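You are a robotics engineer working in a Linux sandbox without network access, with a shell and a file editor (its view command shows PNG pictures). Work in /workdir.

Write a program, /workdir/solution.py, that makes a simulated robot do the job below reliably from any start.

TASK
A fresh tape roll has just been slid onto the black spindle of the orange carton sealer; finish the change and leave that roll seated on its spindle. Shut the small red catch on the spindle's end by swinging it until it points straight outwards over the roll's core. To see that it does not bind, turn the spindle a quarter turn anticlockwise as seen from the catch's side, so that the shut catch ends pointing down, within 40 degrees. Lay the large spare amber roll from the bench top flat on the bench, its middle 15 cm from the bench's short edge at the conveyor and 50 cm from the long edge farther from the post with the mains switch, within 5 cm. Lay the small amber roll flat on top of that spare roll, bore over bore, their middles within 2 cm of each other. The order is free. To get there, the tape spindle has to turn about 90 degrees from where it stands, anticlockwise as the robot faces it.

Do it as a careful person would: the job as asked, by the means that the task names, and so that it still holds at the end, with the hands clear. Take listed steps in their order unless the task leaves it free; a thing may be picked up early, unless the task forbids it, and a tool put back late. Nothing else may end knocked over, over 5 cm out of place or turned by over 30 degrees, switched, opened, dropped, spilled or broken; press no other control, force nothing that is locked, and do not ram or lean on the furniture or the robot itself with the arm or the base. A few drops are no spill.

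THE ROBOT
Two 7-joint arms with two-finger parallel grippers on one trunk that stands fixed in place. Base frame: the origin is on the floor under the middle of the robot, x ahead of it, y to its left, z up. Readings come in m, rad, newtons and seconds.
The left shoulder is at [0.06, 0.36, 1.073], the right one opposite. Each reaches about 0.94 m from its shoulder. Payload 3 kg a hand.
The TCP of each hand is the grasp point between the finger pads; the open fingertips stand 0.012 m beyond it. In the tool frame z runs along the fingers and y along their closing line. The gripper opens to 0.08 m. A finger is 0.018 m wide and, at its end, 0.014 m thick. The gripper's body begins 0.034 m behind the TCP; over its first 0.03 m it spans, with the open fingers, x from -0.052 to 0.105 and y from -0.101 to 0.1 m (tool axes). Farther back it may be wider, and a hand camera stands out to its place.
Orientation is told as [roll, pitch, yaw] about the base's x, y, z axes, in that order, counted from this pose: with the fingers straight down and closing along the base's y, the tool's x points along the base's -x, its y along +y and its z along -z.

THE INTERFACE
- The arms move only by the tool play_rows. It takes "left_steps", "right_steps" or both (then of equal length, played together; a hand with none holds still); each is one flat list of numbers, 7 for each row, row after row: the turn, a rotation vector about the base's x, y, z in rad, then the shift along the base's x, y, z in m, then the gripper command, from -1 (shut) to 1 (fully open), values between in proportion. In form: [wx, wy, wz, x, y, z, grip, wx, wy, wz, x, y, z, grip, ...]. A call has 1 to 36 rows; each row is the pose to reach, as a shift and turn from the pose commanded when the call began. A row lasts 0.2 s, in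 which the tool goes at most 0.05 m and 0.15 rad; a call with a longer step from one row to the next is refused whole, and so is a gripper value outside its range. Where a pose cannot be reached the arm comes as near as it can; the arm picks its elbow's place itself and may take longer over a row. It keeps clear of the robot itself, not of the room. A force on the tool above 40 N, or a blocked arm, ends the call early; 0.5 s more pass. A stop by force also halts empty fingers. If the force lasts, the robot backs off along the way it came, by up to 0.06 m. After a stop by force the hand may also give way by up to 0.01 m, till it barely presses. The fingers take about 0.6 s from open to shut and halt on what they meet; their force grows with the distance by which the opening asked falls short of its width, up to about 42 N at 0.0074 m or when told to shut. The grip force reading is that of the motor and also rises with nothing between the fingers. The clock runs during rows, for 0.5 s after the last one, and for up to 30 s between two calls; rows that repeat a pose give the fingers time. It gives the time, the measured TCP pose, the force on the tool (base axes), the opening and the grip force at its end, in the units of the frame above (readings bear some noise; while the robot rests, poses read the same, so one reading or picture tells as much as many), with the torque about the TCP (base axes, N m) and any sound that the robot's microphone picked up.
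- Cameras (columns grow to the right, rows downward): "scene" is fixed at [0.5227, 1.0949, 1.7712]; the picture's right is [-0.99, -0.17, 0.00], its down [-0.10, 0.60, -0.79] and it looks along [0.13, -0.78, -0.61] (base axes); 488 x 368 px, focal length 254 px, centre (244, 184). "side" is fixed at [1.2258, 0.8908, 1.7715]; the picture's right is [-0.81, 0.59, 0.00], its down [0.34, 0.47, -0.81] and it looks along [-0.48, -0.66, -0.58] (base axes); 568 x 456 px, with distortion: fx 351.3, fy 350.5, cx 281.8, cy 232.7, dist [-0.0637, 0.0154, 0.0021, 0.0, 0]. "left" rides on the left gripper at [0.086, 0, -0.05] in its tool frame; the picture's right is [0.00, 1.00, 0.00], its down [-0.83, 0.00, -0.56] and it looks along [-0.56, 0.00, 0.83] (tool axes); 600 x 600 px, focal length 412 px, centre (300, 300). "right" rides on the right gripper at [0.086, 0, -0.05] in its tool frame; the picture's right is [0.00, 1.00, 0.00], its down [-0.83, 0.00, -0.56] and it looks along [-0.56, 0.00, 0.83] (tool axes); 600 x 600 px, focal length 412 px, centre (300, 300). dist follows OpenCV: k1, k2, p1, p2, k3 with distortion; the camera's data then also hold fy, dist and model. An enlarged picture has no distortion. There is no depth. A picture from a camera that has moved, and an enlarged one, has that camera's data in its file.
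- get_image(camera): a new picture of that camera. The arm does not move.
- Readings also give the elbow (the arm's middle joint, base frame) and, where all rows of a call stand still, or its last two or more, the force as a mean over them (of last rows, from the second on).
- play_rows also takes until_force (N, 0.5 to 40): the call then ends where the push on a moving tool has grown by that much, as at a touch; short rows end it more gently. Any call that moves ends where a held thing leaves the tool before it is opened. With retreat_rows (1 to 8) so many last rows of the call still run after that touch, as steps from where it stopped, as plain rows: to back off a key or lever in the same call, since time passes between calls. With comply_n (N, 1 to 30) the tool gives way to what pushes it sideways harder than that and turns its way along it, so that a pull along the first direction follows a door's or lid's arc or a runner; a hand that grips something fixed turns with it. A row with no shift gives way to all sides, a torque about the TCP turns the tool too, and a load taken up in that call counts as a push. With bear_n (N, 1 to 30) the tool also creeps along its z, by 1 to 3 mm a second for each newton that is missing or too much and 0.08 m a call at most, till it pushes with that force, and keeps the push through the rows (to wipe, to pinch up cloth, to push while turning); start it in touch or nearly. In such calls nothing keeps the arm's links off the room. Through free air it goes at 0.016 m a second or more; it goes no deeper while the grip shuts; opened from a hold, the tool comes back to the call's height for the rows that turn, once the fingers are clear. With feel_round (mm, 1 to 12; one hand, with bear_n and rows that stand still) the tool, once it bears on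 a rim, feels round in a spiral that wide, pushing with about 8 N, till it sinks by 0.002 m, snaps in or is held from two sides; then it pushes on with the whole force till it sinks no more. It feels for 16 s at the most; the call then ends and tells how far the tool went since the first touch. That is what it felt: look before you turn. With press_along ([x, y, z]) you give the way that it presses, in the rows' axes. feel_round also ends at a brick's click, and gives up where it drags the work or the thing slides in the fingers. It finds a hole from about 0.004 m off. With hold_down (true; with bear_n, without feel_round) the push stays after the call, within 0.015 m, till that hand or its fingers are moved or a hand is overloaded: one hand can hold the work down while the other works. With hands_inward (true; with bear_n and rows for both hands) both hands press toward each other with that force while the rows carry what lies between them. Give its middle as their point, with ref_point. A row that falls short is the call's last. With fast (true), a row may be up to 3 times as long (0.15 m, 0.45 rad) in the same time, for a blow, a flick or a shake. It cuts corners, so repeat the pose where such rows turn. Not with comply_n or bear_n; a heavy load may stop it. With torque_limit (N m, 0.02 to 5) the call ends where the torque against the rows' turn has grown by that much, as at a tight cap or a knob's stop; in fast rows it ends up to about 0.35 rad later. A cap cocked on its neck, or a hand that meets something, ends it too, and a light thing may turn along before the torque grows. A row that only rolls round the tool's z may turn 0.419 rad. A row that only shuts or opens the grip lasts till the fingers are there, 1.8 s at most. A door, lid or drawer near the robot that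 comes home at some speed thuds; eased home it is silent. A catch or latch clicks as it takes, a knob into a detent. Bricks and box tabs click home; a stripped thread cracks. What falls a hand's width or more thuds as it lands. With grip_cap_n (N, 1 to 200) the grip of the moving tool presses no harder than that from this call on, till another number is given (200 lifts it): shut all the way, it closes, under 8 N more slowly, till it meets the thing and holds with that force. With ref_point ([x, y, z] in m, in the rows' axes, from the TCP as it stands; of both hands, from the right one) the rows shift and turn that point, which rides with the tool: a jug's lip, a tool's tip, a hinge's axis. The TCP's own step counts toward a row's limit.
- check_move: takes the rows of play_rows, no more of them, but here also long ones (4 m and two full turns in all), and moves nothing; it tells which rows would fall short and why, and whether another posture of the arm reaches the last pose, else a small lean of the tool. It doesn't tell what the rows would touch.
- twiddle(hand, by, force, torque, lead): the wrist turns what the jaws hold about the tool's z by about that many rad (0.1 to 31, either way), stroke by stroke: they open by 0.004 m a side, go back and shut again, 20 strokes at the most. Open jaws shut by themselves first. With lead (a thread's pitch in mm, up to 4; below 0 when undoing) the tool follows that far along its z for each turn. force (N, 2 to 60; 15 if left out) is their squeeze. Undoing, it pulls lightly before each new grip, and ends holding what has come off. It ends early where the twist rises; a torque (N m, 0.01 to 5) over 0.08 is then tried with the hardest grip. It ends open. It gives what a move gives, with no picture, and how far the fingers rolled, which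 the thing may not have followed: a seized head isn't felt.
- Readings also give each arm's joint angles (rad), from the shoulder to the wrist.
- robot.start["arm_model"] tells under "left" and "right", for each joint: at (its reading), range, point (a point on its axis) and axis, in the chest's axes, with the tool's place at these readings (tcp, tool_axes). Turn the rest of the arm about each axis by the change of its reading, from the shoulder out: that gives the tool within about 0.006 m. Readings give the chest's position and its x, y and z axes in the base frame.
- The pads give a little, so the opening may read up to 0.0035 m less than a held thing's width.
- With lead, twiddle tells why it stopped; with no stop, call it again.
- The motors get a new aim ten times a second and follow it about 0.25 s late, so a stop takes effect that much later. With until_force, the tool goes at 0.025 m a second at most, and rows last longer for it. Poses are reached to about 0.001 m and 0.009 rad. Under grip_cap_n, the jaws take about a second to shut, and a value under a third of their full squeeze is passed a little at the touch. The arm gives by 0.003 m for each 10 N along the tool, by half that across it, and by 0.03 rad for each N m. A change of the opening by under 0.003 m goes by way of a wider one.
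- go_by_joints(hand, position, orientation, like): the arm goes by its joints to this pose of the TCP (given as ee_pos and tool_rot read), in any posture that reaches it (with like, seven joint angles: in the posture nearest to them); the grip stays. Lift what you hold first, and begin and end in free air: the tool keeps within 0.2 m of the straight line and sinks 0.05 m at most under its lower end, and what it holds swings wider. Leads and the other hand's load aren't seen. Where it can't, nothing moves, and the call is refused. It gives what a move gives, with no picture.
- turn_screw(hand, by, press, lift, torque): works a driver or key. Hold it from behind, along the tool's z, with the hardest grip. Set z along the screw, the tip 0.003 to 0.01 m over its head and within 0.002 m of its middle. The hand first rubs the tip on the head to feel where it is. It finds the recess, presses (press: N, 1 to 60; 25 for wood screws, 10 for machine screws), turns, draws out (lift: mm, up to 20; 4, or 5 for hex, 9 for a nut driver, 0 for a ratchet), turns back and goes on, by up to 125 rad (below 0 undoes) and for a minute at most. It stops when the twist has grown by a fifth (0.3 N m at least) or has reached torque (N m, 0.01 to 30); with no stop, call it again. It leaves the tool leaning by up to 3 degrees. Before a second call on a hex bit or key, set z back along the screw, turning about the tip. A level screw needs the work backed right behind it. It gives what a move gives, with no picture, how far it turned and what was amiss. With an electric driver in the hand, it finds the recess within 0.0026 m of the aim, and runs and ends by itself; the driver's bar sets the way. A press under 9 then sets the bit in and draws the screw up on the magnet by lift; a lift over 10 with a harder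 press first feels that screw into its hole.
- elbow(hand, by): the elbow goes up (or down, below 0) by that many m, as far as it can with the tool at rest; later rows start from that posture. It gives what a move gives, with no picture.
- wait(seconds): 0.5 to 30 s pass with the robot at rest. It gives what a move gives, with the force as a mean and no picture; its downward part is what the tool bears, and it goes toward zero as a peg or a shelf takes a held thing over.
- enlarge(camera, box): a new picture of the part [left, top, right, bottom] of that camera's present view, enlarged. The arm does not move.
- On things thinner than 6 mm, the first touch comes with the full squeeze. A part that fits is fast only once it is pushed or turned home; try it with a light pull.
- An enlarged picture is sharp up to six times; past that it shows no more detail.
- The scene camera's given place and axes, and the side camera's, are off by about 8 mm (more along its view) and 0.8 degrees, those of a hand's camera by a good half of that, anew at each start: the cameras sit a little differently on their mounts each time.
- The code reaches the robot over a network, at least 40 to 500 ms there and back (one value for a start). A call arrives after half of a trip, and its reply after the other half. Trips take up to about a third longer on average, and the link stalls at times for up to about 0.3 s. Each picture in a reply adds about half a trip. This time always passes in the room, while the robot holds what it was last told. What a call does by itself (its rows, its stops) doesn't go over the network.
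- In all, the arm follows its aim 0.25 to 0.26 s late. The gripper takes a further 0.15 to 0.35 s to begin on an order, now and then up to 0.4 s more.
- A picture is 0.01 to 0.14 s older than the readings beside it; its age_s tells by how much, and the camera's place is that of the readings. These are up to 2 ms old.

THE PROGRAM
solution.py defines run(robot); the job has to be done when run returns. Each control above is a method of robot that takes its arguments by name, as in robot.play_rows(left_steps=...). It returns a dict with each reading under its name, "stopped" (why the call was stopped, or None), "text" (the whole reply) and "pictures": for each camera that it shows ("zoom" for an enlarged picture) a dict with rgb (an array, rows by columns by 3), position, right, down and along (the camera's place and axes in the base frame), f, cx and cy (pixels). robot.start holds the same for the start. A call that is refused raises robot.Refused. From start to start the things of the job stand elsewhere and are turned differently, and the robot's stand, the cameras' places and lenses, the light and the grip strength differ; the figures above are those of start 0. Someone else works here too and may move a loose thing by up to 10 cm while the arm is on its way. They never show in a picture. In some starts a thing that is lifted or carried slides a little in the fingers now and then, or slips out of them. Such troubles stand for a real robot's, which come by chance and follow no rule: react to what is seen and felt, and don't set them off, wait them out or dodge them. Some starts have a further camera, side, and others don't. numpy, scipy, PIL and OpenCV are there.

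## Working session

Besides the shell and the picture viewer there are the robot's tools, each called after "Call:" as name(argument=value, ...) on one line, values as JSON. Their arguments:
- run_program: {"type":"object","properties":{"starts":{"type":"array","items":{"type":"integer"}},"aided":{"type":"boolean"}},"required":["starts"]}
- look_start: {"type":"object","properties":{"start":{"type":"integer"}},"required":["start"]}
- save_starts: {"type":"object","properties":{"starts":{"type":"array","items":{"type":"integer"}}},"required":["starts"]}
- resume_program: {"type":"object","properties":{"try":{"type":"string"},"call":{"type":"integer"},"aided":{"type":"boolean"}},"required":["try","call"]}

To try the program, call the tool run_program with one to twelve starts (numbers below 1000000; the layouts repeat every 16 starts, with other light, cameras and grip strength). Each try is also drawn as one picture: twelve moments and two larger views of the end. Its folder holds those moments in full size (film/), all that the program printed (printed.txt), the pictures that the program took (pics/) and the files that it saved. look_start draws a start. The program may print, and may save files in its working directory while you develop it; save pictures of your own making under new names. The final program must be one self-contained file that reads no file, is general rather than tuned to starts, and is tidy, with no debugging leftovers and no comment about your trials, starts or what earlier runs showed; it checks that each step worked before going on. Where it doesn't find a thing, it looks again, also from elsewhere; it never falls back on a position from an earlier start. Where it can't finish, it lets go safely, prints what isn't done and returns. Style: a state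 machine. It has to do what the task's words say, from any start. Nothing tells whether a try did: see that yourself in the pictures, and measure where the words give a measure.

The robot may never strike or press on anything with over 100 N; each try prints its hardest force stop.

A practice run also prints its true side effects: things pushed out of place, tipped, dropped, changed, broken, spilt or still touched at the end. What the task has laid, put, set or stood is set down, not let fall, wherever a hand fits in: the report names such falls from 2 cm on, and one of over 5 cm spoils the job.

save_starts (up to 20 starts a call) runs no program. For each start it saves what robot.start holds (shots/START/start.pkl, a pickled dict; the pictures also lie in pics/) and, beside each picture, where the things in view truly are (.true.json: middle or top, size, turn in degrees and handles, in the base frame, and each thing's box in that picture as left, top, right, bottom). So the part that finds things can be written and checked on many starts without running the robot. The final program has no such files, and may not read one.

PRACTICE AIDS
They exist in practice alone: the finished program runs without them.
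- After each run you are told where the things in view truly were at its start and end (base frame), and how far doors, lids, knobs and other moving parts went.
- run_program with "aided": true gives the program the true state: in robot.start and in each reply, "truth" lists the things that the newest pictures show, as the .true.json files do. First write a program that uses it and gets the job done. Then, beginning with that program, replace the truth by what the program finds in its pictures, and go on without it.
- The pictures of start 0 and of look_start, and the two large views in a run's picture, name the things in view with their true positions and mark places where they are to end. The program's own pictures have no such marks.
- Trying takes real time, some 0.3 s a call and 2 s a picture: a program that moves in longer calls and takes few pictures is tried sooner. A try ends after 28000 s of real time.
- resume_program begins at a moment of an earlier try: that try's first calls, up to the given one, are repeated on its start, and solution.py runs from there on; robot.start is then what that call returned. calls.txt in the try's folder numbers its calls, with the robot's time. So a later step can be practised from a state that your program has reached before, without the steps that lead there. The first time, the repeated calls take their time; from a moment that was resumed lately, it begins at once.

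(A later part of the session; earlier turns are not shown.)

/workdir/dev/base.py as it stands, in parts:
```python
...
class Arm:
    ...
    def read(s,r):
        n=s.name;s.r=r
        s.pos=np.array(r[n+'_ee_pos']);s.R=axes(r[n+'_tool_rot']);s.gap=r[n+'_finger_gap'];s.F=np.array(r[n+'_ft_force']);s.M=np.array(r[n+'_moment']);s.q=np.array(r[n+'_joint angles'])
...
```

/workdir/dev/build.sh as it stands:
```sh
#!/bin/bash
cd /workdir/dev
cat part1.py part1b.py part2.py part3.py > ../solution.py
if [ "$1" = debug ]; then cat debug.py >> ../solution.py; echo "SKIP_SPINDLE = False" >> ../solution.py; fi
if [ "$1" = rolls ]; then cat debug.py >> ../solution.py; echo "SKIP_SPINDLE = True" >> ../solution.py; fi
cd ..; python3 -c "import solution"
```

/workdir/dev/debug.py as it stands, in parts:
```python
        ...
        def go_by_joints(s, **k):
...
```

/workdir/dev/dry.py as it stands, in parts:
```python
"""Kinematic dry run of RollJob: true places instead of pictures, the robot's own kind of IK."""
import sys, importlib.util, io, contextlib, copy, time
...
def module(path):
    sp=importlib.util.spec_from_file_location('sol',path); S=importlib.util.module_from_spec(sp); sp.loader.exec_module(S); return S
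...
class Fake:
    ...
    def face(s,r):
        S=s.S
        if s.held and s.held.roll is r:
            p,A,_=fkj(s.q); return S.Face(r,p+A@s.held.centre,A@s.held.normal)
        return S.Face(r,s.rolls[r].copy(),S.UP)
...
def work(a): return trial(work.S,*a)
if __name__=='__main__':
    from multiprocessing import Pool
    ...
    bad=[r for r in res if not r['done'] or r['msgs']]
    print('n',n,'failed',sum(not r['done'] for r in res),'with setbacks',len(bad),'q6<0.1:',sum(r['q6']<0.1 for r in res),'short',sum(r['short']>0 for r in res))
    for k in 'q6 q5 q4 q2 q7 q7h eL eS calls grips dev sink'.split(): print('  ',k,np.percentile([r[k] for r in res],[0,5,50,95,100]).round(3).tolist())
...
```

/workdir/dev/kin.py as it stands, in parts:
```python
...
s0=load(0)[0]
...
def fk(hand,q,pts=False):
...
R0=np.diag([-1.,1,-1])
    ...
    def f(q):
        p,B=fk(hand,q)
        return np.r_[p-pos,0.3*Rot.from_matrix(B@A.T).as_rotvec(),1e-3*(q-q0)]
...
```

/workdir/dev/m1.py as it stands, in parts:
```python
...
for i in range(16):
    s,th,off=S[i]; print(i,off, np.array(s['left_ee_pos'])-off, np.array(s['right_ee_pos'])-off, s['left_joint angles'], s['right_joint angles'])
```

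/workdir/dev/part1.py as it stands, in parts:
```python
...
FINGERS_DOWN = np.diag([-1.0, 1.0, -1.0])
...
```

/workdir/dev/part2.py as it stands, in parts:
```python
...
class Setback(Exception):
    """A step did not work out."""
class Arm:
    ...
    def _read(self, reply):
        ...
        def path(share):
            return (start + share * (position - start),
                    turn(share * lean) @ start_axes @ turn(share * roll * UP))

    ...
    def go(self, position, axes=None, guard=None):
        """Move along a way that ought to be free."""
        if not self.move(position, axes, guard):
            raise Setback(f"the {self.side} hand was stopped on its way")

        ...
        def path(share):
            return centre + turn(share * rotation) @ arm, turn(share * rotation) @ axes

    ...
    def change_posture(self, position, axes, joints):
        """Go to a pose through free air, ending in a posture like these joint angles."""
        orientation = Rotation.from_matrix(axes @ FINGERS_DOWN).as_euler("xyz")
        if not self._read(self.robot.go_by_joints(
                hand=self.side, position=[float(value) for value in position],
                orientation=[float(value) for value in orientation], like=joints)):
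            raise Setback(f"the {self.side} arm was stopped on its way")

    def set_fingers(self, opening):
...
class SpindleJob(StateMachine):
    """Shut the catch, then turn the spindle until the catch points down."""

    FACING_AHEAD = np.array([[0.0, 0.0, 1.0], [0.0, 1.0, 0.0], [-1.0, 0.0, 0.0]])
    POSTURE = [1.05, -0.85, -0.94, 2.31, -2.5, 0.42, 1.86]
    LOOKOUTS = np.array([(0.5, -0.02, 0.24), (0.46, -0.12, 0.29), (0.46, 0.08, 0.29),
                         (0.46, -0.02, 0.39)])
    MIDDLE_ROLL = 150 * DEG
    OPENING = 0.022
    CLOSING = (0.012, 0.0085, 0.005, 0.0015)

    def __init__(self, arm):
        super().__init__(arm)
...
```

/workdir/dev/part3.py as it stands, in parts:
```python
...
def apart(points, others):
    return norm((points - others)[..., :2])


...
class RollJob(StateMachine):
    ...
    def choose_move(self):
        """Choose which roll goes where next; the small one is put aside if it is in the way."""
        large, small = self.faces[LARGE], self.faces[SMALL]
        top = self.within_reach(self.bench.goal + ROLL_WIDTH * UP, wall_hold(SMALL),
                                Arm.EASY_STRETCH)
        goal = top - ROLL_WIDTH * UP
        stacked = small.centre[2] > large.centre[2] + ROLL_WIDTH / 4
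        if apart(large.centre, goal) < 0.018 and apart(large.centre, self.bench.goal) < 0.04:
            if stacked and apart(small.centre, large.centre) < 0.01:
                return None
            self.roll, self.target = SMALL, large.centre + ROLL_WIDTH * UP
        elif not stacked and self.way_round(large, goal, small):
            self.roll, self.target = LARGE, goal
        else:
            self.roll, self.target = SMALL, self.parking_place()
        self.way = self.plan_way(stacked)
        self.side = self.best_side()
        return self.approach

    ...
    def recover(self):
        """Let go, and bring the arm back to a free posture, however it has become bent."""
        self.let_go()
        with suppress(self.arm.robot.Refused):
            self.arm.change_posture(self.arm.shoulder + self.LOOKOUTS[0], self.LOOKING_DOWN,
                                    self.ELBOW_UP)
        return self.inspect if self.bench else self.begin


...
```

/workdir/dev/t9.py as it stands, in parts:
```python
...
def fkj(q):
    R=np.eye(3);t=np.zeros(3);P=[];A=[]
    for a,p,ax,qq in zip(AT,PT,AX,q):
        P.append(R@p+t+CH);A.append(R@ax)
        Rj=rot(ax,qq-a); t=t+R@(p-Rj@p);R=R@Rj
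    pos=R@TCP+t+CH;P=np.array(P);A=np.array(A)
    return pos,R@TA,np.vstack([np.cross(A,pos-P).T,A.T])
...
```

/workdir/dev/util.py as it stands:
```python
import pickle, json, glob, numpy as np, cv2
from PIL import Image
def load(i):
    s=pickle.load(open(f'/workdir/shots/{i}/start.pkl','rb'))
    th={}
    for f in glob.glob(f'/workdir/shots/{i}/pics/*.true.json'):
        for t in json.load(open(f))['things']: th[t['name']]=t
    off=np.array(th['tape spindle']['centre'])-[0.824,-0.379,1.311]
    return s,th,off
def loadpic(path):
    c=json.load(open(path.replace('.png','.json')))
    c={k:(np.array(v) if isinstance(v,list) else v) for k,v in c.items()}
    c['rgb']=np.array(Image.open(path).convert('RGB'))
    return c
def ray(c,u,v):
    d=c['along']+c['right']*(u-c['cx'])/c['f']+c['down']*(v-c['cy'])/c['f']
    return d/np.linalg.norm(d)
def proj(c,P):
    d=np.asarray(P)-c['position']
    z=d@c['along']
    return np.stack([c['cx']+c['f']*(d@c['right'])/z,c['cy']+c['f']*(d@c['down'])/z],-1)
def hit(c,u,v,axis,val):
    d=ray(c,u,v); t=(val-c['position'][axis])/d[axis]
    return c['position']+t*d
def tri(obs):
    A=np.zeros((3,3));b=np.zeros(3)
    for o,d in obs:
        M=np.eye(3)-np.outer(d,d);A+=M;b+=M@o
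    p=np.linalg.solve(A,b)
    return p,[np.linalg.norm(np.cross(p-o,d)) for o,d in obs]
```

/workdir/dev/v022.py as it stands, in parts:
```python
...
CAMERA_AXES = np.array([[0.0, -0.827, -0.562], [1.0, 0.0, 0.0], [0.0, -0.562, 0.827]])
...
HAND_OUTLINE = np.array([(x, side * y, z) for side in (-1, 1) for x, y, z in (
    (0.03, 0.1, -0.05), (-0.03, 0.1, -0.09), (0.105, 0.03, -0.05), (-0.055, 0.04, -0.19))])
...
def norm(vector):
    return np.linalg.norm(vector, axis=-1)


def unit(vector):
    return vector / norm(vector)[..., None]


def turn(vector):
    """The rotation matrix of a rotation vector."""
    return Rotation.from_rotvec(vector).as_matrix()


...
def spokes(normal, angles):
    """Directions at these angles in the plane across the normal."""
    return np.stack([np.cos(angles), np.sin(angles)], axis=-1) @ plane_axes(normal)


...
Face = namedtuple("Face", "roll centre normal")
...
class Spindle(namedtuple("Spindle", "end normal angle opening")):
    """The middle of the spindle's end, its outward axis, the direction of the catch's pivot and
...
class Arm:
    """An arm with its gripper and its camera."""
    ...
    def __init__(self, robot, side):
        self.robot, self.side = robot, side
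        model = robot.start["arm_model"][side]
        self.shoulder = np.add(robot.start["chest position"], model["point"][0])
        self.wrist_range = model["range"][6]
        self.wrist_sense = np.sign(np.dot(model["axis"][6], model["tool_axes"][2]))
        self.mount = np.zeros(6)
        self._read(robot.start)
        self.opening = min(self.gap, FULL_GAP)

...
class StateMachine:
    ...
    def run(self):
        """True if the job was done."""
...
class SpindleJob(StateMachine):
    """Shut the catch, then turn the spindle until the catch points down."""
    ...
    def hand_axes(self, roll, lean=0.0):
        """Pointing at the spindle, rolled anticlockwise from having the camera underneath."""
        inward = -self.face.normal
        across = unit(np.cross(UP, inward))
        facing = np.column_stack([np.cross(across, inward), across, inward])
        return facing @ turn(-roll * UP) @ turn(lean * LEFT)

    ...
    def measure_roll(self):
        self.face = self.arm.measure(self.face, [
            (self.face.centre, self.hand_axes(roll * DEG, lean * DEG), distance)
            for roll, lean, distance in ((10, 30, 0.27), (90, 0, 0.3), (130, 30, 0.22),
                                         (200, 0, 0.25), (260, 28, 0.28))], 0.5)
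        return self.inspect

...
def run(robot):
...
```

View /workdir/runs/022_start2000/film.png

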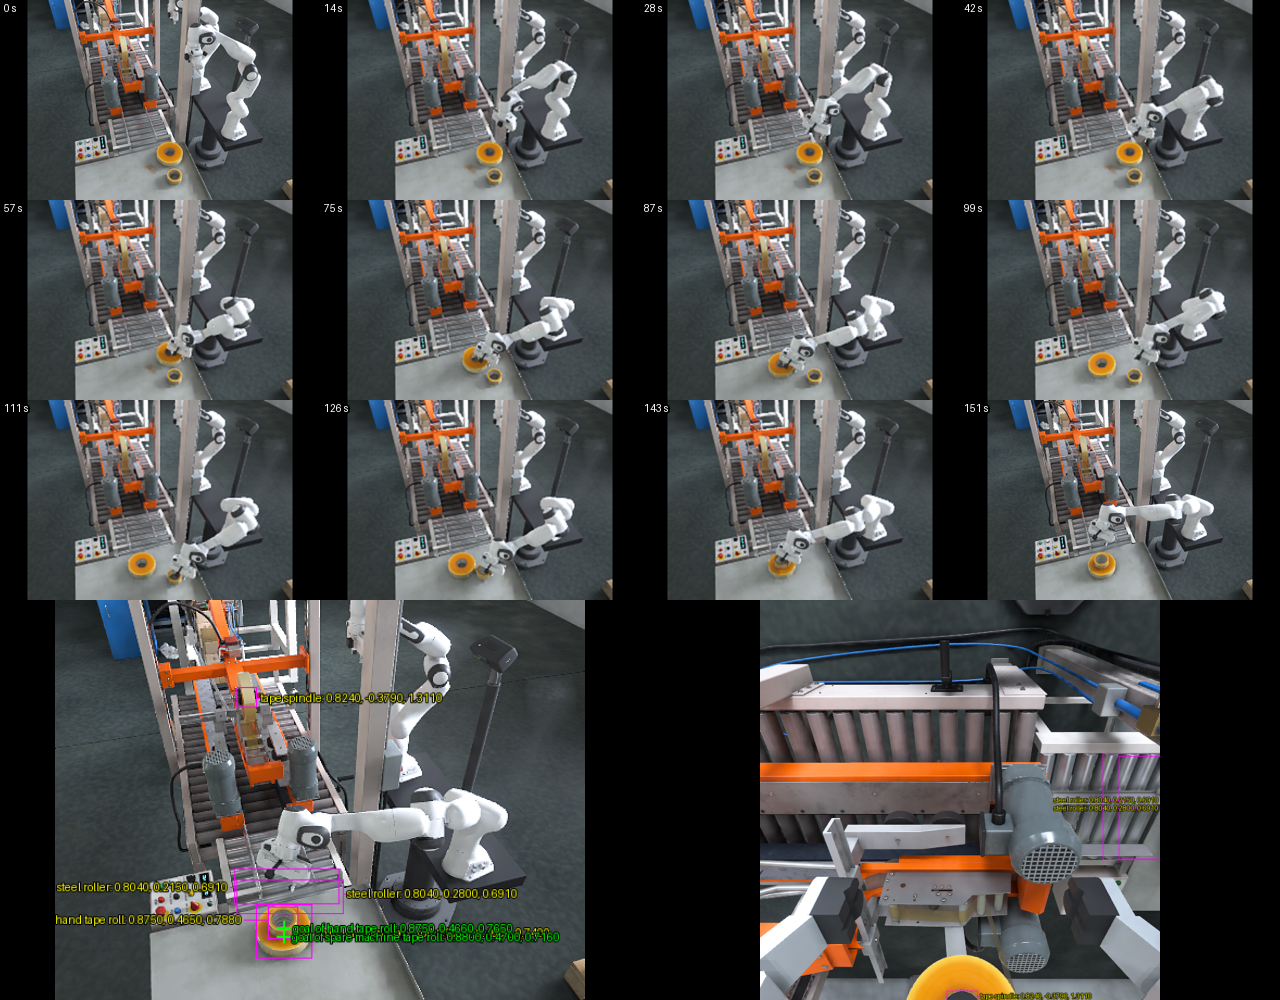

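```bash
cd /workdir/dev; python3 - <<'EOF'
def sub(path, pairs):
    t=open(path).read()
    for a,b in pairs:
        assert t.count(a)==1,(path,a,t.count(a))
        t=t.replace(a,b)
    open(path,'w').write(t)
sub('part2.py',[
("""        \"\"\"Go to a pose through free air, ending in a posture like these joint angles.\"\"\"
        orientation = Rotation.from_matrix(axes @ FINGERS_DOWN).as_euler("xyz")
        if not self._read(self.robot.go_by_joints(
                hand=self.side, position=[float(value) for value in position],
                orientation=[float(value) for value in orientation], like=joints)):
            raise Setback(f"the {self.side} arm was stopped on its way")
""","""        \"\"\"Go to a pose through free air, if possible in a posture like these joint angles.\"\"\"
        orientation = Rotation.from_matrix(axes @ FINGERS_DOWN).as_euler("xyz")
        try:
            reply = self.robot.go_by_joints(hand=self.side, position=position.tolist(),
                                            orientation=orientation.tolist(), like=joints)
        except self.robot.Refused:
            self.go(position, axes)
        else:
            if not self._read(reply):
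                raise Setback(f"the {self.side} arm was stopped on its way")
""")])
sub('part3.py',[
("""        with suppress(self.arm.robot.Refused):
            self.arm.change_posture(self.arm.shoulder + self.LOOKOUTS[0], self.LOOKING_DOWN,
                                    self.ELBOW_UP)
""","""        self.arm.change_posture(self.arm.shoulder + self.LOOKOUTS[0], self.LOOKING_DOWN,
                                self.ELBOW_UP)
"""),
("apart(large.centre, self.bench.goal) < 0.04","apart(large.centre, self.bench.goal) < 0.035")])
EOF
./build.sh; sed -n 346,412p part1.py; python3 - <<'EOF'
import sys; sys.path.insert(0,'/workdir/dev')
from util import *
for i in range(16):
    s,th,off=load(i)
    c=th.get('tape roll catch'); print(i, th['tape spindle']['centre'], c and {k:v for k,v in c.items() if k in('centre','turned_to','turn','opening','angle','joint')}, s['right_ee_pos'], s['chest position'])
print(c)
EOF
grep -v pic ../runs/021_start2000/log.txt | sed -E 's/ M \[[^]]*\]//; s/ F \[[^]]*\]//' | grep -v " 4 {}" | cut -c1-150 | sed -n 1,30p
```

```text
# ------------------------------------------------------------------------------------- catch

class Spindle(namedtuple("Spindle", "end normal angle opening")):
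    """The middle of the spindle's end, its outward axis, the direction of the catch's pivot and
    how far the catch stands open, clockwise from pointing straight outwards."""

    @property
    def pivot(self):
        return self.end + PIVOT_RADIUS * spokes(self.normal, self.angle)

    @property
    def catch_axes(self):
        """Along the catch, across it and out from the spindle's end."""
        along = spokes(self.normal, self.angle - self.opening)
        return np.array([along, np.cross(self.normal, along), self.normal])

    @property
    def turn_left(self):
        """The anticlockwise turn that brings the pivot straight under the spindle's axis."""
        return wrap(-np.pi / 2 - self.angle)


SUPPORT_WAYS = heading(np.linspace(0, 2 * np.pi, 24, endpoint=False))[:, :2]
CATCH_CORNERS = np.array([(a, b, c) for box in CATCH_BOXES
                          for a in box[0] for b in box[1] for c in box[2]])


def catch_outline(view, end):
    """How far the red patch on the spindle's end extends in each direction of the picture."""
    red = (view.saturation > 0.3) & (view.hue < 0.22) & (view.chroma > 20)
    rows, columns = np.indices(red.shape)
    middle = view.pixels(end)
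    scale = view.f / norm(end - view.origin)
    red &= np.hypot(columns - middle[0], rows - middle[1]) < 0.062 * scale
    red = cv2.morphologyEx(red.astype(np.uint8), cv2.MORPH_OPEN, disc(3))
    count, labels, stats, _ = cv2.connectedComponentsWithStats(red)
    if count < 2 or stats[1:, cv2.CC_STAT_AREA].max() < (0.008 * scale) ** 2:
        return None
    patch = labels == 1 + stats[1:, cv2.CC_STAT_AREA].argmax()
    return (np.column_stack([columns[patch], rows[patch]]) @ SUPPORT_WAYS.T).max(axis=0)


def find_catch(views, face):
    """Fit the spindle and its catch to views of the roll that hangs on it, or give None."""
    end = face.centre + ROLL_SAG * UP + SPINDLE_END * face.normal
    outlines = [(view, catch_outline(view, end)) for view in views]
    outlines = [(view, outline) for view, outline in outlines if outline is not None]
    if not outlines:
        return None

    def errors(angles):
        spindle = Spindle(end, face.normal, *angles)
        corners = spindle.pivot + CATCH_CORNERS @ spindle.catch_axes
        return np.concatenate([
            ((view.pixels(corners) @ SUPPORT_WAYS.T).max(axis=0) - outline)
            * norm(spindle.pivot - view.origin) / view.f + CATCH_ROUNDING
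            for view, outline in outlines]) / 0.001

    guesses = [(angle * DEG, opening * DEG)
               for angle in range(0, 360, 12) for opening in range(0, 121, 20)]
    guess = min(guesses, key=lambda angles: abs(errors(angles)).sum())
    fit = least_squares(errors, guess, loss="cauchy", f_scale=0.7)
    if np.median(abs(fit.fun)) > 1.2:
        return None
    return Spindle(end, face.normal, *fit.x)

0 [0.824, -0.379, 1.311] {'centre': [0.775, -0.358, 1.318]} [0.3764, -0.1636, 1.4345] [-0.0001, -0.0, 1.0731]
1 [0.874, -0.379, 1.311] {'centre': [0.825, -0.359, 1.318]} [0.3019, -0.5502, 1.4345] [-0.0, 0.0, 1.0729]
2 [0.824, -0.429, 1.311] {'centre': [0.775, -0.409, 1.318]} [0.3196, -0.1032, 1.4732] [0.0, 0.0001, 1.073]
3 [0.824, -0.429, 1.311] {'centre': [0.775, -0.408, 1.318]} [0.2944, -0.5599, 1.4344] [-0.0002, -0.0, 1.073]
4 [0.874, -0.379, 1.311] {'centre': [0.825, -0.359, 1.318]} [0.302, -0.5501, 1.4544] [-0.0002, -0.0001, 1.0729]
5 [0.824, -0.429, 1.311] {'centre': [0.775, -0.409, 1.318]} [0.315, -0.1165, 1.4346] [0.0001, 0.0, 1.0729]
6 [0.874, -0.429, 1.311] {'centre': [0.825, -0.409, 1.318]} [0.3877, -0.1355, 1.4344] [-0.0001, 0.0001, 1.073]
7 [0.824, -0.429, 1.311] {'centre': [0.775, -0.409, 1.318]} [0.3189, -0.1049, 1.4346] [0.0002, 0.0001, 1.073]
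8 [0.824, -0.429, 1.311] {'centre': [0.775, -0.409, 1.318]} [0.4731, -0.1086, 1.4347] [-0.0, -0.0, 1.073]
9 [0.824, -0.429, 1.311] {'centre': [0.775, -0.409, 1.318]} [0.3176, -0.1093, 1.4543] [-0.0, 0.0002, 1.073]
10 [0.824, -0.379, 1.311] {'centre': [0.775, -0.359, 1.318]} [0.316, -0.114, 1.4637] [0.0, 0.0, 1.073]
11 [0.824, -0.429, 1.311] {'centre': [0.775, -0.409, 1.318]} [0.2988, -0.5544, 1.4345] [-0.0001, -0.0001, 1.0729]
12 [0.824, -0.429, 1.311] {'centre': [0.775, -0.409, 1.318]} [0.3036, -0.1441, 1.4901] [-0.0, -0.0001, 1.0731]
13 [0.824, -0.429, 1.311] {'centre': [0.775, -0.408, 1.318]} [0.3138, -0.1202, 1.4658] [0.0001, 0.0002, 1.0729]
14 [0.824, -0.429, 1.311] {'centre': [0.775, -0.409, 1.318]} [0.2939, -0.5603, 1.4345] [-0.0, 0.0, 1.073]
15 [0.824, -0.429, 1.311] {'centre': [0.775, -0.409, 1.318]} [0.3176, -0.1103, 1.463] [0.0001, 0.0002, 1.0731]
{'name': 'tape roll catch', 'centre': [0.775, -0.409, 1.318], 'handles': [[0.769, -0.408, 1.317]], 'moves': 'turns', 'axis': [1.0, 0.0, 0.0], 'pivot': [0.785, -0.407, 1.311], 'now': 100.0, 'shut_open': [0.0, 120.0]}
      r 2.2 8 {} [0.302, -0.3787, 1.4355] gap 0.0799 q [-0.401, -0.679, 0.134, 1.688, 0.098, 2.126, -0.244]  
      l 4.9 10 {} [0.4278, 0.4513, 1.4338] gap 0.0801 q [-0.012, -0.318, -0.159, 1.431, -0.054, 2.025, -0.187]  
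begin
find_roll
      r 10.6 2 {} [0.5601, -0.3806, 1.3131] gap 0.0799 q [0.949, -0.956, -0.859, 2.426, -2.423, 0.436, 1.772]  
measure_roll
      r 14.9 8 {} [0.6221, -0.3729, 1.3396] gap 0.0799 q [0.974, -0.646, -0.808, 2.173, -1.173, 0.565, 0.656]  
      r 20.0 21 {} [0.6066, -0.4615, 1.3103] gap 0.0799 q [1.021, -0.862, -1.061, 2.197, -2.632, 0.246, 0.342]  
      r 23.8 14 {} [0.6722, -0.3527, 1.2898] gap 0.0799 q [1.086, -0.347, -0.876, 2.288, -2.581, 1.101, 0.157]  
      r 28.5 19 {} [0.6469, -0.3598, 1.3607] gap 0.0799 q [0.75, -0.393, -0.709, 1.986, -2.665, 0.141, -1.079]  
      r 32.9 17 {} [0.6102, -0.3995, 1.3075] gap 0.0799 q [1.398, -1.141, -1.213, 2.011, -2.878, -0.112, -2.704]  
inspect
      r 36.7 10 {} [0.6793, -0.3725, 1.3137] gap 0.0799 q [1.623, -1.363, -1.189, 2.133, -2.618, 0.588, -2.67]  
      r 41.4 19 {} [0.6809, -0.3868, 1.3171] gap 0.0799 q [1.639, -1.396, -1.15, 2.203, -2.69, 0.864, -1.072]  
   = [ 0.7978 -0.3797  1.3084] 178.80128315029575 99.40289588298191
shut_catch
      r 44.5 8 {} [0.7126, -0.3584, 1.3156] gap 0.022 q [1.669, -1.133, -1.229, 2.042, -2.506, 0.67, -1.508]  
      r 47.5 12 {'until_force': 5} [0.7638, -0.3587, 1.3169] gap 0.022 q [1.824, -1.122, -1.321, 1.857, -2.52, 0.625, -1.538]  
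      r 55.8 2 {} [0.7637, -0.3582, 1.3171] gap 0.0059 q [1.824, -1.122, -1.321, 1.857, -2.52, 0.627, -1.538]  
      r 60.3 19 {'until_force': 18} [0.7635, -0.3507, 1.3105] gap 0.0059 q [1.773, -0.436, -1.616, 1.744, -2.658, 0.29, -2.477]  ['heard: click']
inspect
      r 66.8 10 {} [0.6797, -0.3726, 1.315] gap 0.0802 q [1.45, -0.906, -1.216, 2.061, -2.756, 0.393, -2.103]  
      r 71.6 19 {} [0.6807, -0.3863, 1.3166] gap 0.0802 q [1.637, -1.395, -1.152, 2.203, -2.697, 0.864, -1.065]  
   = [ 0.7978 -0.3797  1.3084] 181.449777007754 -1.0201944962600988
turn_spindle
      r 75.2 11 {} [0.7136, -0.3524, 1.3088] gap 0.0222 q [1.777, -1.396, -1.175, 2.091, -2.555, 0.84, -0.377]  
      r 78.0 11 {'until_force': 5} [0.7632, -0.3511, 1.3101] gap 0.0222 q [1.906, -1.386, -1.229, 1.908, -2.583, 0.773, -0.408]  
      r 91.5 2 {} [0.7631, -0.3511, 1.3099] gap 0.0063 q [1.906, -1.386, -1.229, 1.909, -2.581, 0.773, -0.408]  
      r 95.6 17 {'until_force': 18} [0.763, -0.3794, 1.282] gap 0.0064 q [1.733, -0.805, -1.484, 1.834, -2.651, 0.426, -1.297]  
inspect
```

```bash
cd /workdir/dev; cp ../solution.py v022.py; cat > dryr.py <<'EOF'
"""Kinematic dry run of SpindleJob."""
import t9, sys, io, contextlib
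from t9 import *
from dry import module
m=s0['arm_model']['right']; LO,HI=np.array(m['range']).T
t9.AT=np.array(m['at']);t9.PT=np.array(m['point']);AX=np.array(m['axis']);t9.AX=AX/np.linalg.norm(AX,axis=1)[:,None]
t9.TCP=np.array(m['tcp']);t9.TA=np.array(m['tool_axes']).T
def step(q,pos,A,it=4):
    for _ in range(it):
        p,B,J=fkj(q)
        E=A@B.T; e=np.r_[pos-p,0.5*np.array([E[2,1]-E[1,2],E[0,2]-E[2,0],E[1,0]-E[0,1]])]
        for k in range(3):
            dq=J.T@np.linalg.solve(J@J.T+1e-4*np.eye(6),e)
            out=((q<=LO+1e-6)&(dq<0))|((q>=HI-1e-6)&(dq>0))
            if not out.any(): break
            J=J*~out
        q=np.clip(q+dq*min(1,0.3/(np.abs(dq).max()+1e-9)),LO,HI)
    return q
class Fake:
    class Refused(Exception): pass
    def __init__(s,S,rng,wild):
        s.S=S; s.start={k:v for k,v in s0.items() if k!='pictures'}; s.q=np.array(s0['right_joint angles'],float); s.rng=rng
        c=np.array([0.798+0.05*rng.integers(2),-0.379-0.05*rng.integers(2),1.309])+wild*rng.uniform(-.03,.03,3)
        s.face=S.Face(S.LARGE,c,S.unit(-S.AHEAD+rng.normal(0,0.01+0.03*wild,3)))
        s.angle=np.pi+wild*rng.uniform(-.3,.3); s.open=(100+wild*rng.uniform(-20,20))*S.DEG; s.gap=0.08; s.qs=[]; s.short=0; s.trace=[]
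    def reply(s):
        p,A,_=fkj(s.q); s.trace.append((p.round(3),s.q.round(2),fk('right',s.q,True)[2][3]))
        return {'right_ee_pos':p,'right_tool_rot':Rot.from_matrix(A@R0).as_euler('xyz'),'right_ft_force':[0,0,0.],'right_finger_gap':s.gap,'right_joint angles':list(s.q),'stopped':None}
    def play_rows(s,right_steps,until_force=None):
        rows=np.reshape(right_steps,(-1,7)); p0,A0,_=fkj(s.q)
        for r in rows:
            s.q=step(s.q,p0+r[3:6],Rot.from_rotvec(r[:3]).as_matrix()@A0,it=3); s.qs.append(s.q)
        if np.linalg.norm(fkj(s.q)[0]-p0-r[3:6])>0.003: s.short+=1
        s.gap=max((r[6]+1)*0.04,0.006)
        if until_force==18:
            if s.open>0.1: s.open=0
            else: s.angle=1.5*np.pi
        return s.reply()
    def go_by_joints(s,hand,position,orientation,like):
        s.q=step(np.array(like),np.array(position),Rot.from_euler('xyz',orientation).as_matrix()@R0,it=20); return s.reply()
def trial(S,seed,wild,verbose=False):
    rng=np.random.default_rng(seed); R=Fake(S,rng,wild); n=[0]
    S.Arm.look=lambda self:None
    def flf(view,normal,points,span):
        return R.face._replace(centre=R.face.centre+rng.normal(0,[.008,.004,.004]),normal=S.unit(R.face.normal+rng.normal(0,.02,3))) if span>0.1 else R.face
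    S.find_large_face=flf
    S.calibrate=lambda sg:(np.zeros(6),R.face,1.0)
    S.find_catch=lambda v,f:S.Spindle(f.centre+S.SPINDLE_END*f.normal,f.normal,R.angle,R.open)
    out=io.StringIO()
    with contextlib.redirect_stdout(out): done=S.SpindleJob(S.Arm(R,'right')).run()
    Q=np.array(R.qs)
    if verbose:
        for t in R.trace: print(*t)
    return dict(seed=seed,done=done,short=R.short,msgs=out.getvalue().split('\n')[:2] if out.getvalue() else [],lo=Q.min(0),hi=Q.max(0))
def work(a): return trial(work.S,*a)
def summary(res):
    print('n',len(res),'failed',sum(not r['done'] for r in res),'setbacks',sum(bool(r['msgs']) for r in res),'short',sum(r['short']>0 for r in res))
    print('  lo',np.min([r['lo'] for r in res],0),'median',np.median([r['lo'] for r in res],0)); print('  hi',np.max([r['hi'] for r in res],0),'median',np.median([r['hi'] for r in res],0))
    for r in [r for r in res if r['msgs']][:4]: print('  ',r['seed'],r['done'],r['msgs'])
if __name__=='__main__':
    from multiprocessing import Pool
    work.S=module(sys.argv[1]); n=int(sys.argv[2]); wild=float(sys.argv[3])
    if n<0: print(trial(work.S,-n,wild,True)); sys.exit()
    with Pool(2) as P: summary(P.map(work,[(i,wild) for i in range(n)]))
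EOF
export OMP_NUM_THREADS=1; python3 dryr.py v022.py -11 0 | uniq | cut -c1-120| head -30; python3 dryr.py v022.py 100 0;  python3 dryr.py v022.py 100 1
```

```text
[ 0.56 -0.38  1.31] [ 0.9  -0.91 -0.83  2.41 -2.4   0.39  1.8 ] [-0.03 -0.57  1.31]
[ 0.56 -0.38  1.31] [ 0.92 -0.92 -0.84  2.42 -2.44  0.41  1.83] [-0.02 -0.57  1.31]
[ 0.6  -0.37  1.34] [ 0.77 -0.63 -0.66  2.25 -1.07  0.5   0.62] [ 0.   -0.49  1.37]
[ 0.59 -0.46  1.31] [ 0.91 -0.84 -0.98  2.24 -2.7   0.21  0.47] [-0.01 -0.56  1.32]
[ 0.65 -0.35  1.29] [ 0.9  -0.36 -0.69  2.36 -2.57  1.11  0.18] [ 0.07 -0.43  1.39]
[ 0.63 -0.35  1.36] [ 0.6  -0.43 -0.56  2.05 -2.67  0.15 -1.04] [ 0.03 -0.43  1.39]
[ 0.59 -0.4   1.3 ] [ 1.34 -1.17 -1.18  2.08 -2.86 -0.1  -2.72] [ 0.07 -0.65  1.23]
[ 0.68 -0.37  1.32] [ 1.54 -1.14 -1.21  2.09 -2.65  0.48 -2.43] [ 0.13 -0.64  1.23]
[ 0.68 -0.39  1.32] [ 1.79 -1.73 -1.08  2.24 -2.75  1.   -1.38] [ 0.2  -0.65  1.06]
[ 0.71 -0.36  1.31] [ 1.8  -1.48 -1.14  2.09 -2.54  0.86 -1.83] [ 0.21 -0.65  1.14]
[ 0.76 -0.36  1.31] [ 1.93 -1.47 -1.19  1.91 -2.57  0.81 -1.86] [ 0.24 -0.62  1.14]
[ 0.76 -0.35  1.31] [ 1.77 -0.8  -1.45  1.82 -2.52  0.46 -2.98] [ 0.18 -0.56  1.3 ]
[ 0.7  -0.35  1.31] [ 1.52 -0.8  -1.25  2.03 -2.52  0.49 -2.94] [ 0.13 -0.57  1.31]
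[ 0.68 -0.37  1.32] [ 1.58 -1.22 -1.21  2.11 -2.62  0.52 -2.53] [ 0.14 -0.65  1.21]
[ 0.68 -0.39  1.32] [ 1.79 -1.73 -1.08  2.24 -2.75  1.   -1.38] [ 0.2  -0.65  1.06]
[ 0.71 -0.35  1.31] [ 1.93 -1.73 -1.07  2.13 -2.63  1.   -0.62] [ 0.24 -0.63  1.06]
[ 0.76 -0.35  1.31] [ 2.04 -1.7  -1.09  1.95 -2.66  0.93 -0.65] [ 0.27 -0.61  1.07]
[ 0.76 -0.38  1.28] [ 1.79 -1.16 -1.36  1.89 -2.59  0.59 -1.68] [ 0.2  -0.62  1.21]
[ 0.7  -0.38  1.28] [ 1.6  -1.16 -1.26  2.1  -2.57  0.63 -1.64] [ 0.15 -0.64  1.22]
[ 0.68 -0.37  1.32] [ 1.45 -0.89 -1.22  2.05 -2.76  0.37 -2.08] [ 0.11 -0.6   1.29]
[ 0.68 -0.39  1.32] [ 1.68 -1.49 -1.13  2.21 -2.7   0.91 -1.17] [ 0.17 -0.66  1.13]
{'seed': 11, 'done': True, 'short': 0, 'msgs': [], 'lo': array([ 0.6 , -1.73, -1.45,  1.82, -2.86, -0.1 , -2.98]), 'hi':
n 100 failed 0 setbacks 6 short 6
  lo [ 0.27 -1.73 -2.86  1.56 -2.86 -0.58 -3.1 ] median [ 0.65 -1.73 -1.59  1.62 -2.86 -0.19 -3.  ]
  hi [ 2.86  1.47 -0.54  2.64  0.29  1.18  1.83] median [ 2.1  -0.26 -0.74  2.42 -1.    1.05  1.83]
   15 True ['measure_roll: the right arm does not reach its aim', '']
   39 True ['measure_roll: the right arm does not reach its aim', '']
   46 True ['measure_roll: the right arm does not reach its aim', '']
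   52 True ['measure_roll: the right arm does not reach its aim', '']
n 100 failed 7 setbacks 21 short 24
  lo [-1.7  -1.73 -2.86  1.01 -2.86 -0.58 -3.65] median [ 0.63 -1.73 -1.59  1.67 -2.86 -0.19 -2.97]
  hi [2.86 1.32 1.72 2.68 0.71 1.27 1.83] median [ 2.08 -0.25 -0.7   2.42 -0.99  1.05  1.83]
   3 False ['inspect: the right arm does not reach its aim', 'inspect: the right arm does not reach its aim']
   7 True ['measure_roll: the right arm does not reach its aim', 'measure_roll: the right arm does not reach its aim']
   8 True ['measure_roll: the right arm does not reach its aim', 'measure_roll: the right arm does not reach its aim']
   12 True ['measure_roll: the right arm does not reach its aim', 'measure_roll: the right arm does not reach its aim']/workdir/dev/v022.py:536: UserWarning: Gimbal lock detected. Setting third angle to zero since it is not possible to uniquely determine all angles.
  return self._read(self.robot.play_rows(**steps, **options))
/workdir/dev/v022.py:536: UserWarning: Gimbal lock detected. Setting third angle to zero since it is not possible to uniquely determine all angles.
  return self._read(self.robot.play_rows(**steps, **options))
/workdir/dev/v022.py:536: UserWarning: Gimbal lock detected. Setting third angle to zero since it is not possible to uniquely determine all angles.
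  return self._read(self.robot.play_rows(**steps, **options))
/workdir/dev/v022.py:536: UserWarning: Gimbal lock detected. Setting third angle to zero since it is not possible to uniquely determine all angles.
  return self._read(self.robot.play_rows(**steps, **options))
/workdir/dev/v022.py:536: UserWarning: Gimbal lock detected. Setting third angle to zero since it is not possible to uniquely determine all angles.
  return self._read(self.robot.play_rows(**steps, **options))
```

```bash
cd /workdir/dev; cat > t14.py <<'EOF'
import warnings; warnings.simplefilter('ignore')
from dryr import *
from multiprocessing import Pool
src=open('v022.py').read()
old="""((10, 30, 0.27), (90, 0, 0.3), (130, 30, 0.22),
                                         (200, 0, 0.25), (260, 28, 0.28))"""
assert old in src
def sigma(S,views):
    """Standard error of the face's place in the hand's terms, from noisy outlines and poses."""
    J=S.SpindleJob(None); J.face=S.Face(S.LARGE,np.array([0.8,-0.38,1.31]),-S.AHEAD)
    ang=np.arange(0,6.28,0.1); rng=np.random.default_rng(0)
    def pix(v,views):
        out=[]
        for k,(r,l,d) in enumerate(views):
            A=J.hand_axes(r*S.DEG,l*S.DEG); p=J.face.centre-A@(S.CAMERA_PLACE+d*S.CAMERA_AXES[:,2])
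            C=A@S.CAMERA_AXES@S.turn(v[3:6]); o=p+A@(S.CAMERA_PLACE+v[:3])
            n=S.unit(J.face.normal+[0,v[9],v[10]]); c=J.face.centre+v[6:9]
            for rad in (0.1042,0.0416):
                P=(c+rad*S.spokes(n,ang)-o)@C; out.append(412*P[:,:2]/P[:,2:])
        return np.array(out)
    base=pix(np.zeros(11),views); T=np.roll(base,-1,1)-np.roll(base,1,1); N=S.unit(T[...,::-1]*[1,-1]); ok=(np.abs(base)<295).all(-1)&(base[...,1]<200)
    Jm=np.array([(((pix(1e-6*e,views)-base)*N).sum(-1)/1e-6)[ok] for e in np.eye(11)]).T
    H=Jm.T@Jm/2.0**2; H[:6,:6]+=np.diag(1/S.MOUNT_DOUBT**2)
    return np.sqrt(np.diag(np.linalg.inv(H)))[6:9]*1000
if __name__=='__main__':
  for views in eval(sys.argv[1]):
    open('tmp.py','w').write(src.replace(old,repr(views))); work.S=module('tmp.py')
    print(views,'sigma mm',sigma(work.S,views))
    with Pool(2) as P: res=P.map(work,[(i,1) for i in range(80)])
    print('   failed',sum(not r['done'] for r in res),'setbacks',sum(bool(r['msgs']) for r in res),'short',sum(r['short']>0 for r in res),'q6',np.percentile([r['lo'][5] for r in res],[0,10,50]),'q5',np.percentile([r['lo'][4] for r in res],[0,10,50]),[r['msgs'][0][:8] for r in res if r['msgs']][:6])
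EOF
export OMP_NUM_THREADS=1; python3 t14.py "[((10,30,.27),(90,0,.3),(130,30,.22),(200,0,.25),(260,28,.28)),((10,30,.27),(60,25,.3),(130,10,.22),(200,0,.25),(260,0,.28)),((10,30,.27),(70,35,.25),(110,0,.3),(170,0,.22),(240,0,.28)),((20,0,.27),(50,35,.25),(90,30,.3),(170,0,.22),(240,0,.28)),((20,10,.27),(60,40,.25),(100,20,.3),(170,0,.22),(230,5,.28))]"
```

```text
((10, 30, 0.27), (90, 0, 0.3), (130, 30, 0.22), (200, 0, 0.25), (260, 28, 0.28)) sigma mm [0.31 0.1  0.11]
   failed 6 setbacks 17 short 18 q6 [-0.58 -0.58 -0.2 ] q5 [-2.86 -2.86 -2.86] ['inspect:', 'measure_', 'measure_', 'measure_', 'measure_', 'inspect:']
((10, 30, 0.27), (60, 25, 0.3), (130, 10, 0.22), (200, 0, 0.25), (260, 0, 0.28)) sigma mm [0.6  0.12 0.13]
   failed 0 setbacks 1 short 3 q6 [-0.11 -0.04  0.07] q5 [-2.86 -2.86 -2.86] ['inspect:']
((10, 30, 0.27), (70, 35, 0.25), (110, 0, 0.3), (170, 0, 0.22), (240, 0, 0.28)) sigma mm [0.38 0.1  0.13]
   failed 0 setbacks 1 short 2 q6 [-0.14 -0.04  0.06] q5 [-2.86 -2.86 -2.86] ['inspect:']
((20, 0, 0.27), (50, 35, 0.25), (90, 30, 0.3), (170, 0, 0.22), (240, 0, 0.28)) sigma mm [0.34 0.1  0.09]
   failed 0 setbacks 1 short 2 q6 [-0.1  -0.03  0.11] q5 [-2.86 -2.86 -2.86] ['inspect:']
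((20, 10, 0.27), (60, 40, 0.25), (100, 20, 0.3), (170, 0, 0.22), (230, 5, 0.28)) sigma mm [0.37 0.11 0.1 ]
   failed 0 setbacks 1 short 2 q6 [-0.14 -0.03  0.11] q5 [-2.86 -2.86 -2.86] ['inspect:']
```

```bash
cd /workdir/dev; python3 - <<'EOF'
t=open('part2.py').read()
old="""((10, 30, 0.27), (90, 0, 0.3), (130, 30, 0.22),
                                         (200, 0, 0.25), (260, 28, 0.28))"""
new="""((20, 0, 0.27), (50, 35, 0.25), (90, 30, 0.27),
                                         (170, 0, 0.22), (240, 0, 0.28))"""
assert old in t
open('part2.py','w').write(t.replace(old,new))
EOF
./build.sh; cp ../solution.py v023.py; cat > t15.py <<'EOF'
import warnings; warnings.simplefilter('ignore')
from dryr import *
for f in ('v022.py','v023.py'):
    S=module(f); rng=np.random.default_rng(11)
    tr=[]
    old=Fake.reply
    def rep(s):
        r=old(s); tr.append(s.q); return r
    Fake.reply=rep; trial(S,11,0); Fake.reply=old
    print(f)
    for q in tr[2:7]:
        p,A,P=fk('right',q,True); H=p+S.HAND_OUTLINE@A.T
        print('  q',q,'tcp',p,'wrist',P[5],'flange',P[6],'hand max',H.max(0),'min',H.min(0))
EOF
export OMP_NUM_THREADS=1; python3 t15.py; python3 -W ignore dryr.py v023.py 100 0;  python3 -W ignore dryr.py v023.py 200 1
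```

```text
v022.py
  q [ 0.77 -0.63 -0.66  2.25 -1.07  0.5   0.62] tcp [ 0.6  -0.37  1.34] wrist [ 0.39 -0.41  1.39] flange [ 0.51 -0.36  1.39] hand max [ 0.54 -0.26  1.48] min [ 0.46 -0.47  1.27]
  q [ 0.91 -0.84 -0.98  2.24 -2.7   0.21  0.47] tcp [ 0.59 -0.46  1.31] wrist [ 0.38 -0.54  1.35] flange [ 0.49 -0.46  1.31] hand max [ 0.54 -0.4   1.41] min [ 0.4  -0.56  1.21]
  q [ 0.9  -0.36 -0.69  2.36 -2.57  1.11  0.18] tcp [ 0.65 -0.35  1.29] wrist [ 0.43 -0.32  1.28] flange [ 0.56 -0.31  1.25] hand max [ 0.59 -0.21  1.36] min [ 0.51 -0.42  1.16]
  q [ 0.6  -0.43 -0.56  2.05 -2.67  0.15 -1.04] tcp [ 0.63 -0.36  1.36] wrist [ 0.42 -0.41  1.43] flange [ 0.53 -0.36  1.36] hand max [ 0.58 -0.25  1.47] min [ 0.44 -0.46  1.29]
  q [ 1.34 -1.17 -1.18  2.08 -2.86 -0.1  -2.72] tcp [ 0.59 -0.4   1.3 ] wrist [ 0.45 -0.57  1.31] flange [ 0.5  -0.44  1.3 ] hand max [ 0.53 -0.32  1.4 ] min [ 0.45 -0.54  1.19]
v023.py
  q [ 1.06 -0.81 -1.04  2.36 -2.8   0.44  1.79] tcp [ 0.61 -0.4   1.25] wrist [ 0.4  -0.47  1.29] flange [ 0.51 -0.4   1.25] hand max [ 0.56 -0.29  1.31] min [ 0.42 -0.5   1.14]
  q [ 0.67 -0.44 -0.44  2.15 -1.4   0.78  0.47] tcp [ 0.62 -0.34  1.34] wrist [ 0.41 -0.33  1.4 ] flange [ 0.54 -0.3   1.37] hand max [ 0.57 -0.2   1.47] min [ 0.5  -0.4   1.26]
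  q [ 0.55 -0.49 -0.32  2.37 -2.01  0.88  0.43] tcp [ 0.6  -0.34  1.31] wrist [ 0.38 -0.31  1.34] flange [ 0.51 -0.3   1.31] hand max [ 0.54 -0.2   1.41] min [ 0.46 -0.41  1.21]
  q [ 0.72 -0.37 -0.71  1.99 -2.86  0.15 -0.34] tcp [ 0.65 -0.38  1.35] wrist [ 0.44 -0.43  1.42] flange [ 0.55 -0.38  1.35] hand max [ 0.6  -0.28  1.45] min [ 0.46 -0.48  1.28]
  q [ 0.1  -0.43 -0.04  2.13 -2.78  0.14 -1.42] tcp [ 0.6  -0.31  1.34] wrist [ 0.39 -0.35  1.43] flange [ 0.5  -0.31  1.34] hand max [ 0.55 -0.21  1.45] min [ 0.41 -0.39  1.24]
n 100 failed 0 setbacks 0 short 0
  lo [-0.   -1.73 -1.94  1.5  -2.86  0.   -2.73] median [ 0.5  -1.73 -1.81  1.55 -2.86  0.12 -2.63]
  hi [ 2.17 -0.04  0.04  2.42 -1.24  1.02  1.89] median [ 2.09 -0.2  -0.45  2.42 -1.38  0.91  1.83]
n 200 failed 0 setbacks 4 short 8
  lo [-2.48 -1.73 -2.86  1.32 -2.86 -0.58 -3.28] median [ 0.49 -1.73 -1.74  1.6  -2.86  0.12 -2.62]
  hi [ 2.86  1.73  2.47  2.49 -0.95  1.51  2.08] median [ 2.04 -0.23 -0.46  2.42 -1.38  0.91  1.83]
   38 True ['inspect: the right arm does not reach its aim', '']
   113 True ['inspect: the right arm does not reach its aim', '']
   116 True ['inspect: the right arm does not reach its aim', '']
   184 True ['inspect: the right arm does not reach its aim', '']
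```

```bash
cd /workdir/dev; export OMP_NUM_THREADS=1; sed 's/POSTURE = \[1.05, -0.85, -0.94, 2.31, -2.5, 0.42, 1.86\]/POSTURE = [1.3, -1.25, -1.05, 2.4, -2.55, 0.7, 1.5]/' v023.py > tmp.py; python3 -W ignore dryr.py tmp.py 200 1;  python3 -W ignore dryr.py tmp.py -11 0 | uniq | head -12 | cut -c1-110; python3 -W ignore dryr.py v023.py -38 1 | uniq | head -22 | cut -c1-110
```

```text
n 200 failed 0 setbacks 3 short 7
  lo [ 0.23 -1.73 -2.86  1.32 -2.86 -0.11 -3.28] median [ 0.65 -1.73 -1.75  1.61 -2.86  0.13 -2.61]
  hi [ 2.86  0.54 -0.23  2.51 -1.4   1.51  1.5 ] median [ 2.05 -0.3  -0.59  2.49 -1.61  1.    1.44]
   38 True ['inspect: the right arm does not reach its aim', '']
   116 True ['inspect: the right arm does not reach its aim', '']
   184 True ['inspect: the right arm does not reach its aim', '']
[ 0.56 -0.38  1.31] [ 1.18 -1.24 -0.95  2.48 -2.32  0.66  1.42] [ 0.01 -0.65  1.22]
[ 0.56 -0.38  1.31] [ 1.18 -1.25 -0.96  2.49 -2.36  0.67  1.44] [ 0.02 -0.65  1.22]
[ 0.61 -0.4   1.25] [ 1.25 -1.16 -1.16  2.41 -2.65  0.59  1.32] [ 0.05 -0.65  1.23]
[ 0.62 -0.34  1.34] [ 1.18 -0.62 -0.76  2.15 -1.6   1.05  0.49] [ 0.06 -0.51  1.37]
[ 0.6  -0.34  1.31] [ 1.   -0.62 -0.65  2.39 -2.09  1.09  0.32] [ 0.03 -0.5   1.37]
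[ 0.65 -0.38  1.34] [ 0.96 -0.49 -0.91  2.02 -2.65  0.2  -0.68] [ 0.05 -0.48  1.38]
[ 0.6  -0.31  1.34] [ 0.34 -0.45 -0.26  2.16 -2.63  0.19 -1.67] [ 0.   -0.4   1.39]
[ 0.68 -0.37  1.32] [ 1.38 -0.75 -1.2   2.03 -2.86  0.33 -1.84] [ 0.1  -0.56  1.32]
[ 0.68 -0.39  1.32] [ 1.61 -1.32 -1.16  2.19 -2.67  0.83 -1.01] [ 0.15 -0.66  1.18]
[ 0.71 -0.36  1.31] [ 1.64 -1.05 -1.25  2.03 -2.49  0.62 -1.46] [ 0.16 -0.61  1.25]
[ 0.76 -0.36  1.31] [ 1.81 -1.05 -1.35  1.85 -2.5   0.58 -1.49] [ 0.2  -0.6   1.25]
[ 0.76 -0.35  1.31] [ 1.79 -0.38 -1.66  1.73 -2.69  0.26 -2.41] [ 0.17 -0.46  1.36]
[ 0.56 -0.38  1.31] [ 0.9  -0.91 -0.83  2.41 -2.4   0.39  1.8 ] [-0.03 -0.57  1.31]
[ 0.56 -0.38  1.31] [ 0.92 -0.92 -0.84  2.42 -2.44  0.41  1.83] [-0.02 -0.57  1.31]
[ 0.61 -0.38  1.26] [ 1.02 -0.72 -0.95  2.35 -2.65  0.5   1.77] [ 0.03 -0.54  1.34]
[ 0.63 -0.32  1.35] [ 0.8  -0.39 -0.48  2.06 -1.37  0.92  0.48] [ 0.05 -0.42  1.39]
[ 0.61 -0.33  1.32] [ 0.69 -0.45 -0.36  2.3  -1.92  1.01  0.35] [ 0.03 -0.42  1.39]
[ 0.66 -0.36  1.36] [ 0.63 -0.33 -0.62  1.97 -2.56  0.16 -0.59] [ 0.06 -0.42  1.39]
[ 0.61 -0.29  1.36] [ 0.12 -0.4  -0.06  2.11 -2.39  0.18 -1.82] [ 0.01 -0.37  1.4 ]
[ 0.67 -0.35  1.33] [ 1.15 -0.53 -1.02  2.06 -2.86  0.32 -1.6 ] [ 0.07 -0.5   1.37]
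[ 0.67 -0.37  1.33] [ 1.45 -0.99 -1.11  2.21 -2.58  0.78 -0.74] [ 0.1  -0.61  1.28]
[ 0.7  -0.34  1.32] [ 1.48 -0.71 -1.21  2.03 -2.42  0.51 -1.21] [ 0.12 -0.55  1.33]
[ 0.75 -0.34  1.32] [ 1.7  -0.69 -1.41  1.85 -2.43  0.48 -1.22] [ 0.16 -0.54  1.33]
[ 0.75 -0.34  1.32] [ 1.79 -0.11 -1.74  1.73 -2.7   0.19 -2.13] [ 0.15 -0.39  1.39]
[ 0.69 -0.34  1.33] [ 2.86  0.16 -2.86  1.89 -2.86  0.15 -1.82] [ 0.09 -0.35  1.4 ]
[ 0.69 -0.33  1.39] [ 2.86  0.18 -2.86  1.77 -2.86  0.07 -1.1 ] [ 0.09 -0.34  1.4 ]
[ 0.58 -0.32  1.34] [ 2.86  0.52 -2.86  2.17 -2.86  0.08 -3.28] [-0.02 -0.31  1.39]
[ 0.56 -0.38  1.31] [ 0.9  -0.91 -0.83  2.41 -2.4   0.39  1.8 ] [-0.03 -0.57  1.31]
[ 0.56 -0.38  1.31] [ 0.92 -0.92 -0.84  2.42 -2.44  0.41  1.83] [-0.02 -0.57  1.31]
[ 0.6  -0.39  1.26] [ 1.01 -0.78 -0.97  2.36 -2.69  0.43  1.75] [ 0.02 -0.56  1.33]
[ 0.62 -0.33  1.35] [ 0.68 -0.43 -0.41  2.12 -1.33  0.84  0.43] [ 0.03 -0.42  1.39]
[ 0.6  -0.33  1.32] [ 0.56 -0.49 -0.29  2.35 -1.93  0.9   0.35] [ 0.   -0.42  1.39]
[ 0.65 -0.37  1.35] [ 0.61 -0.34 -0.61  1.97 -2.73  0.1  -0.43] [ 0.05 -0.42  1.39]
[ 0.6  -0.3   1.35] [-0.03 -0.43  0.07  2.1  -2.66  0.08 -1.5 ] [ 0.   -0.35  1.39]
```

```bash
cd /workdir/dev; sed -i 's/POSTURE = \[1.05, -0.85, -0.94, 2.31, -2.5, 0.42, 1.86\]/POSTURE = [1.3, -1.25, -1.05, 2.4, -2.55, 0.7, 1.5]/' part2.py; ./build.sh; cp ../solution.py v023.py; ./build.sh debug
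```

```text
(no output)
```

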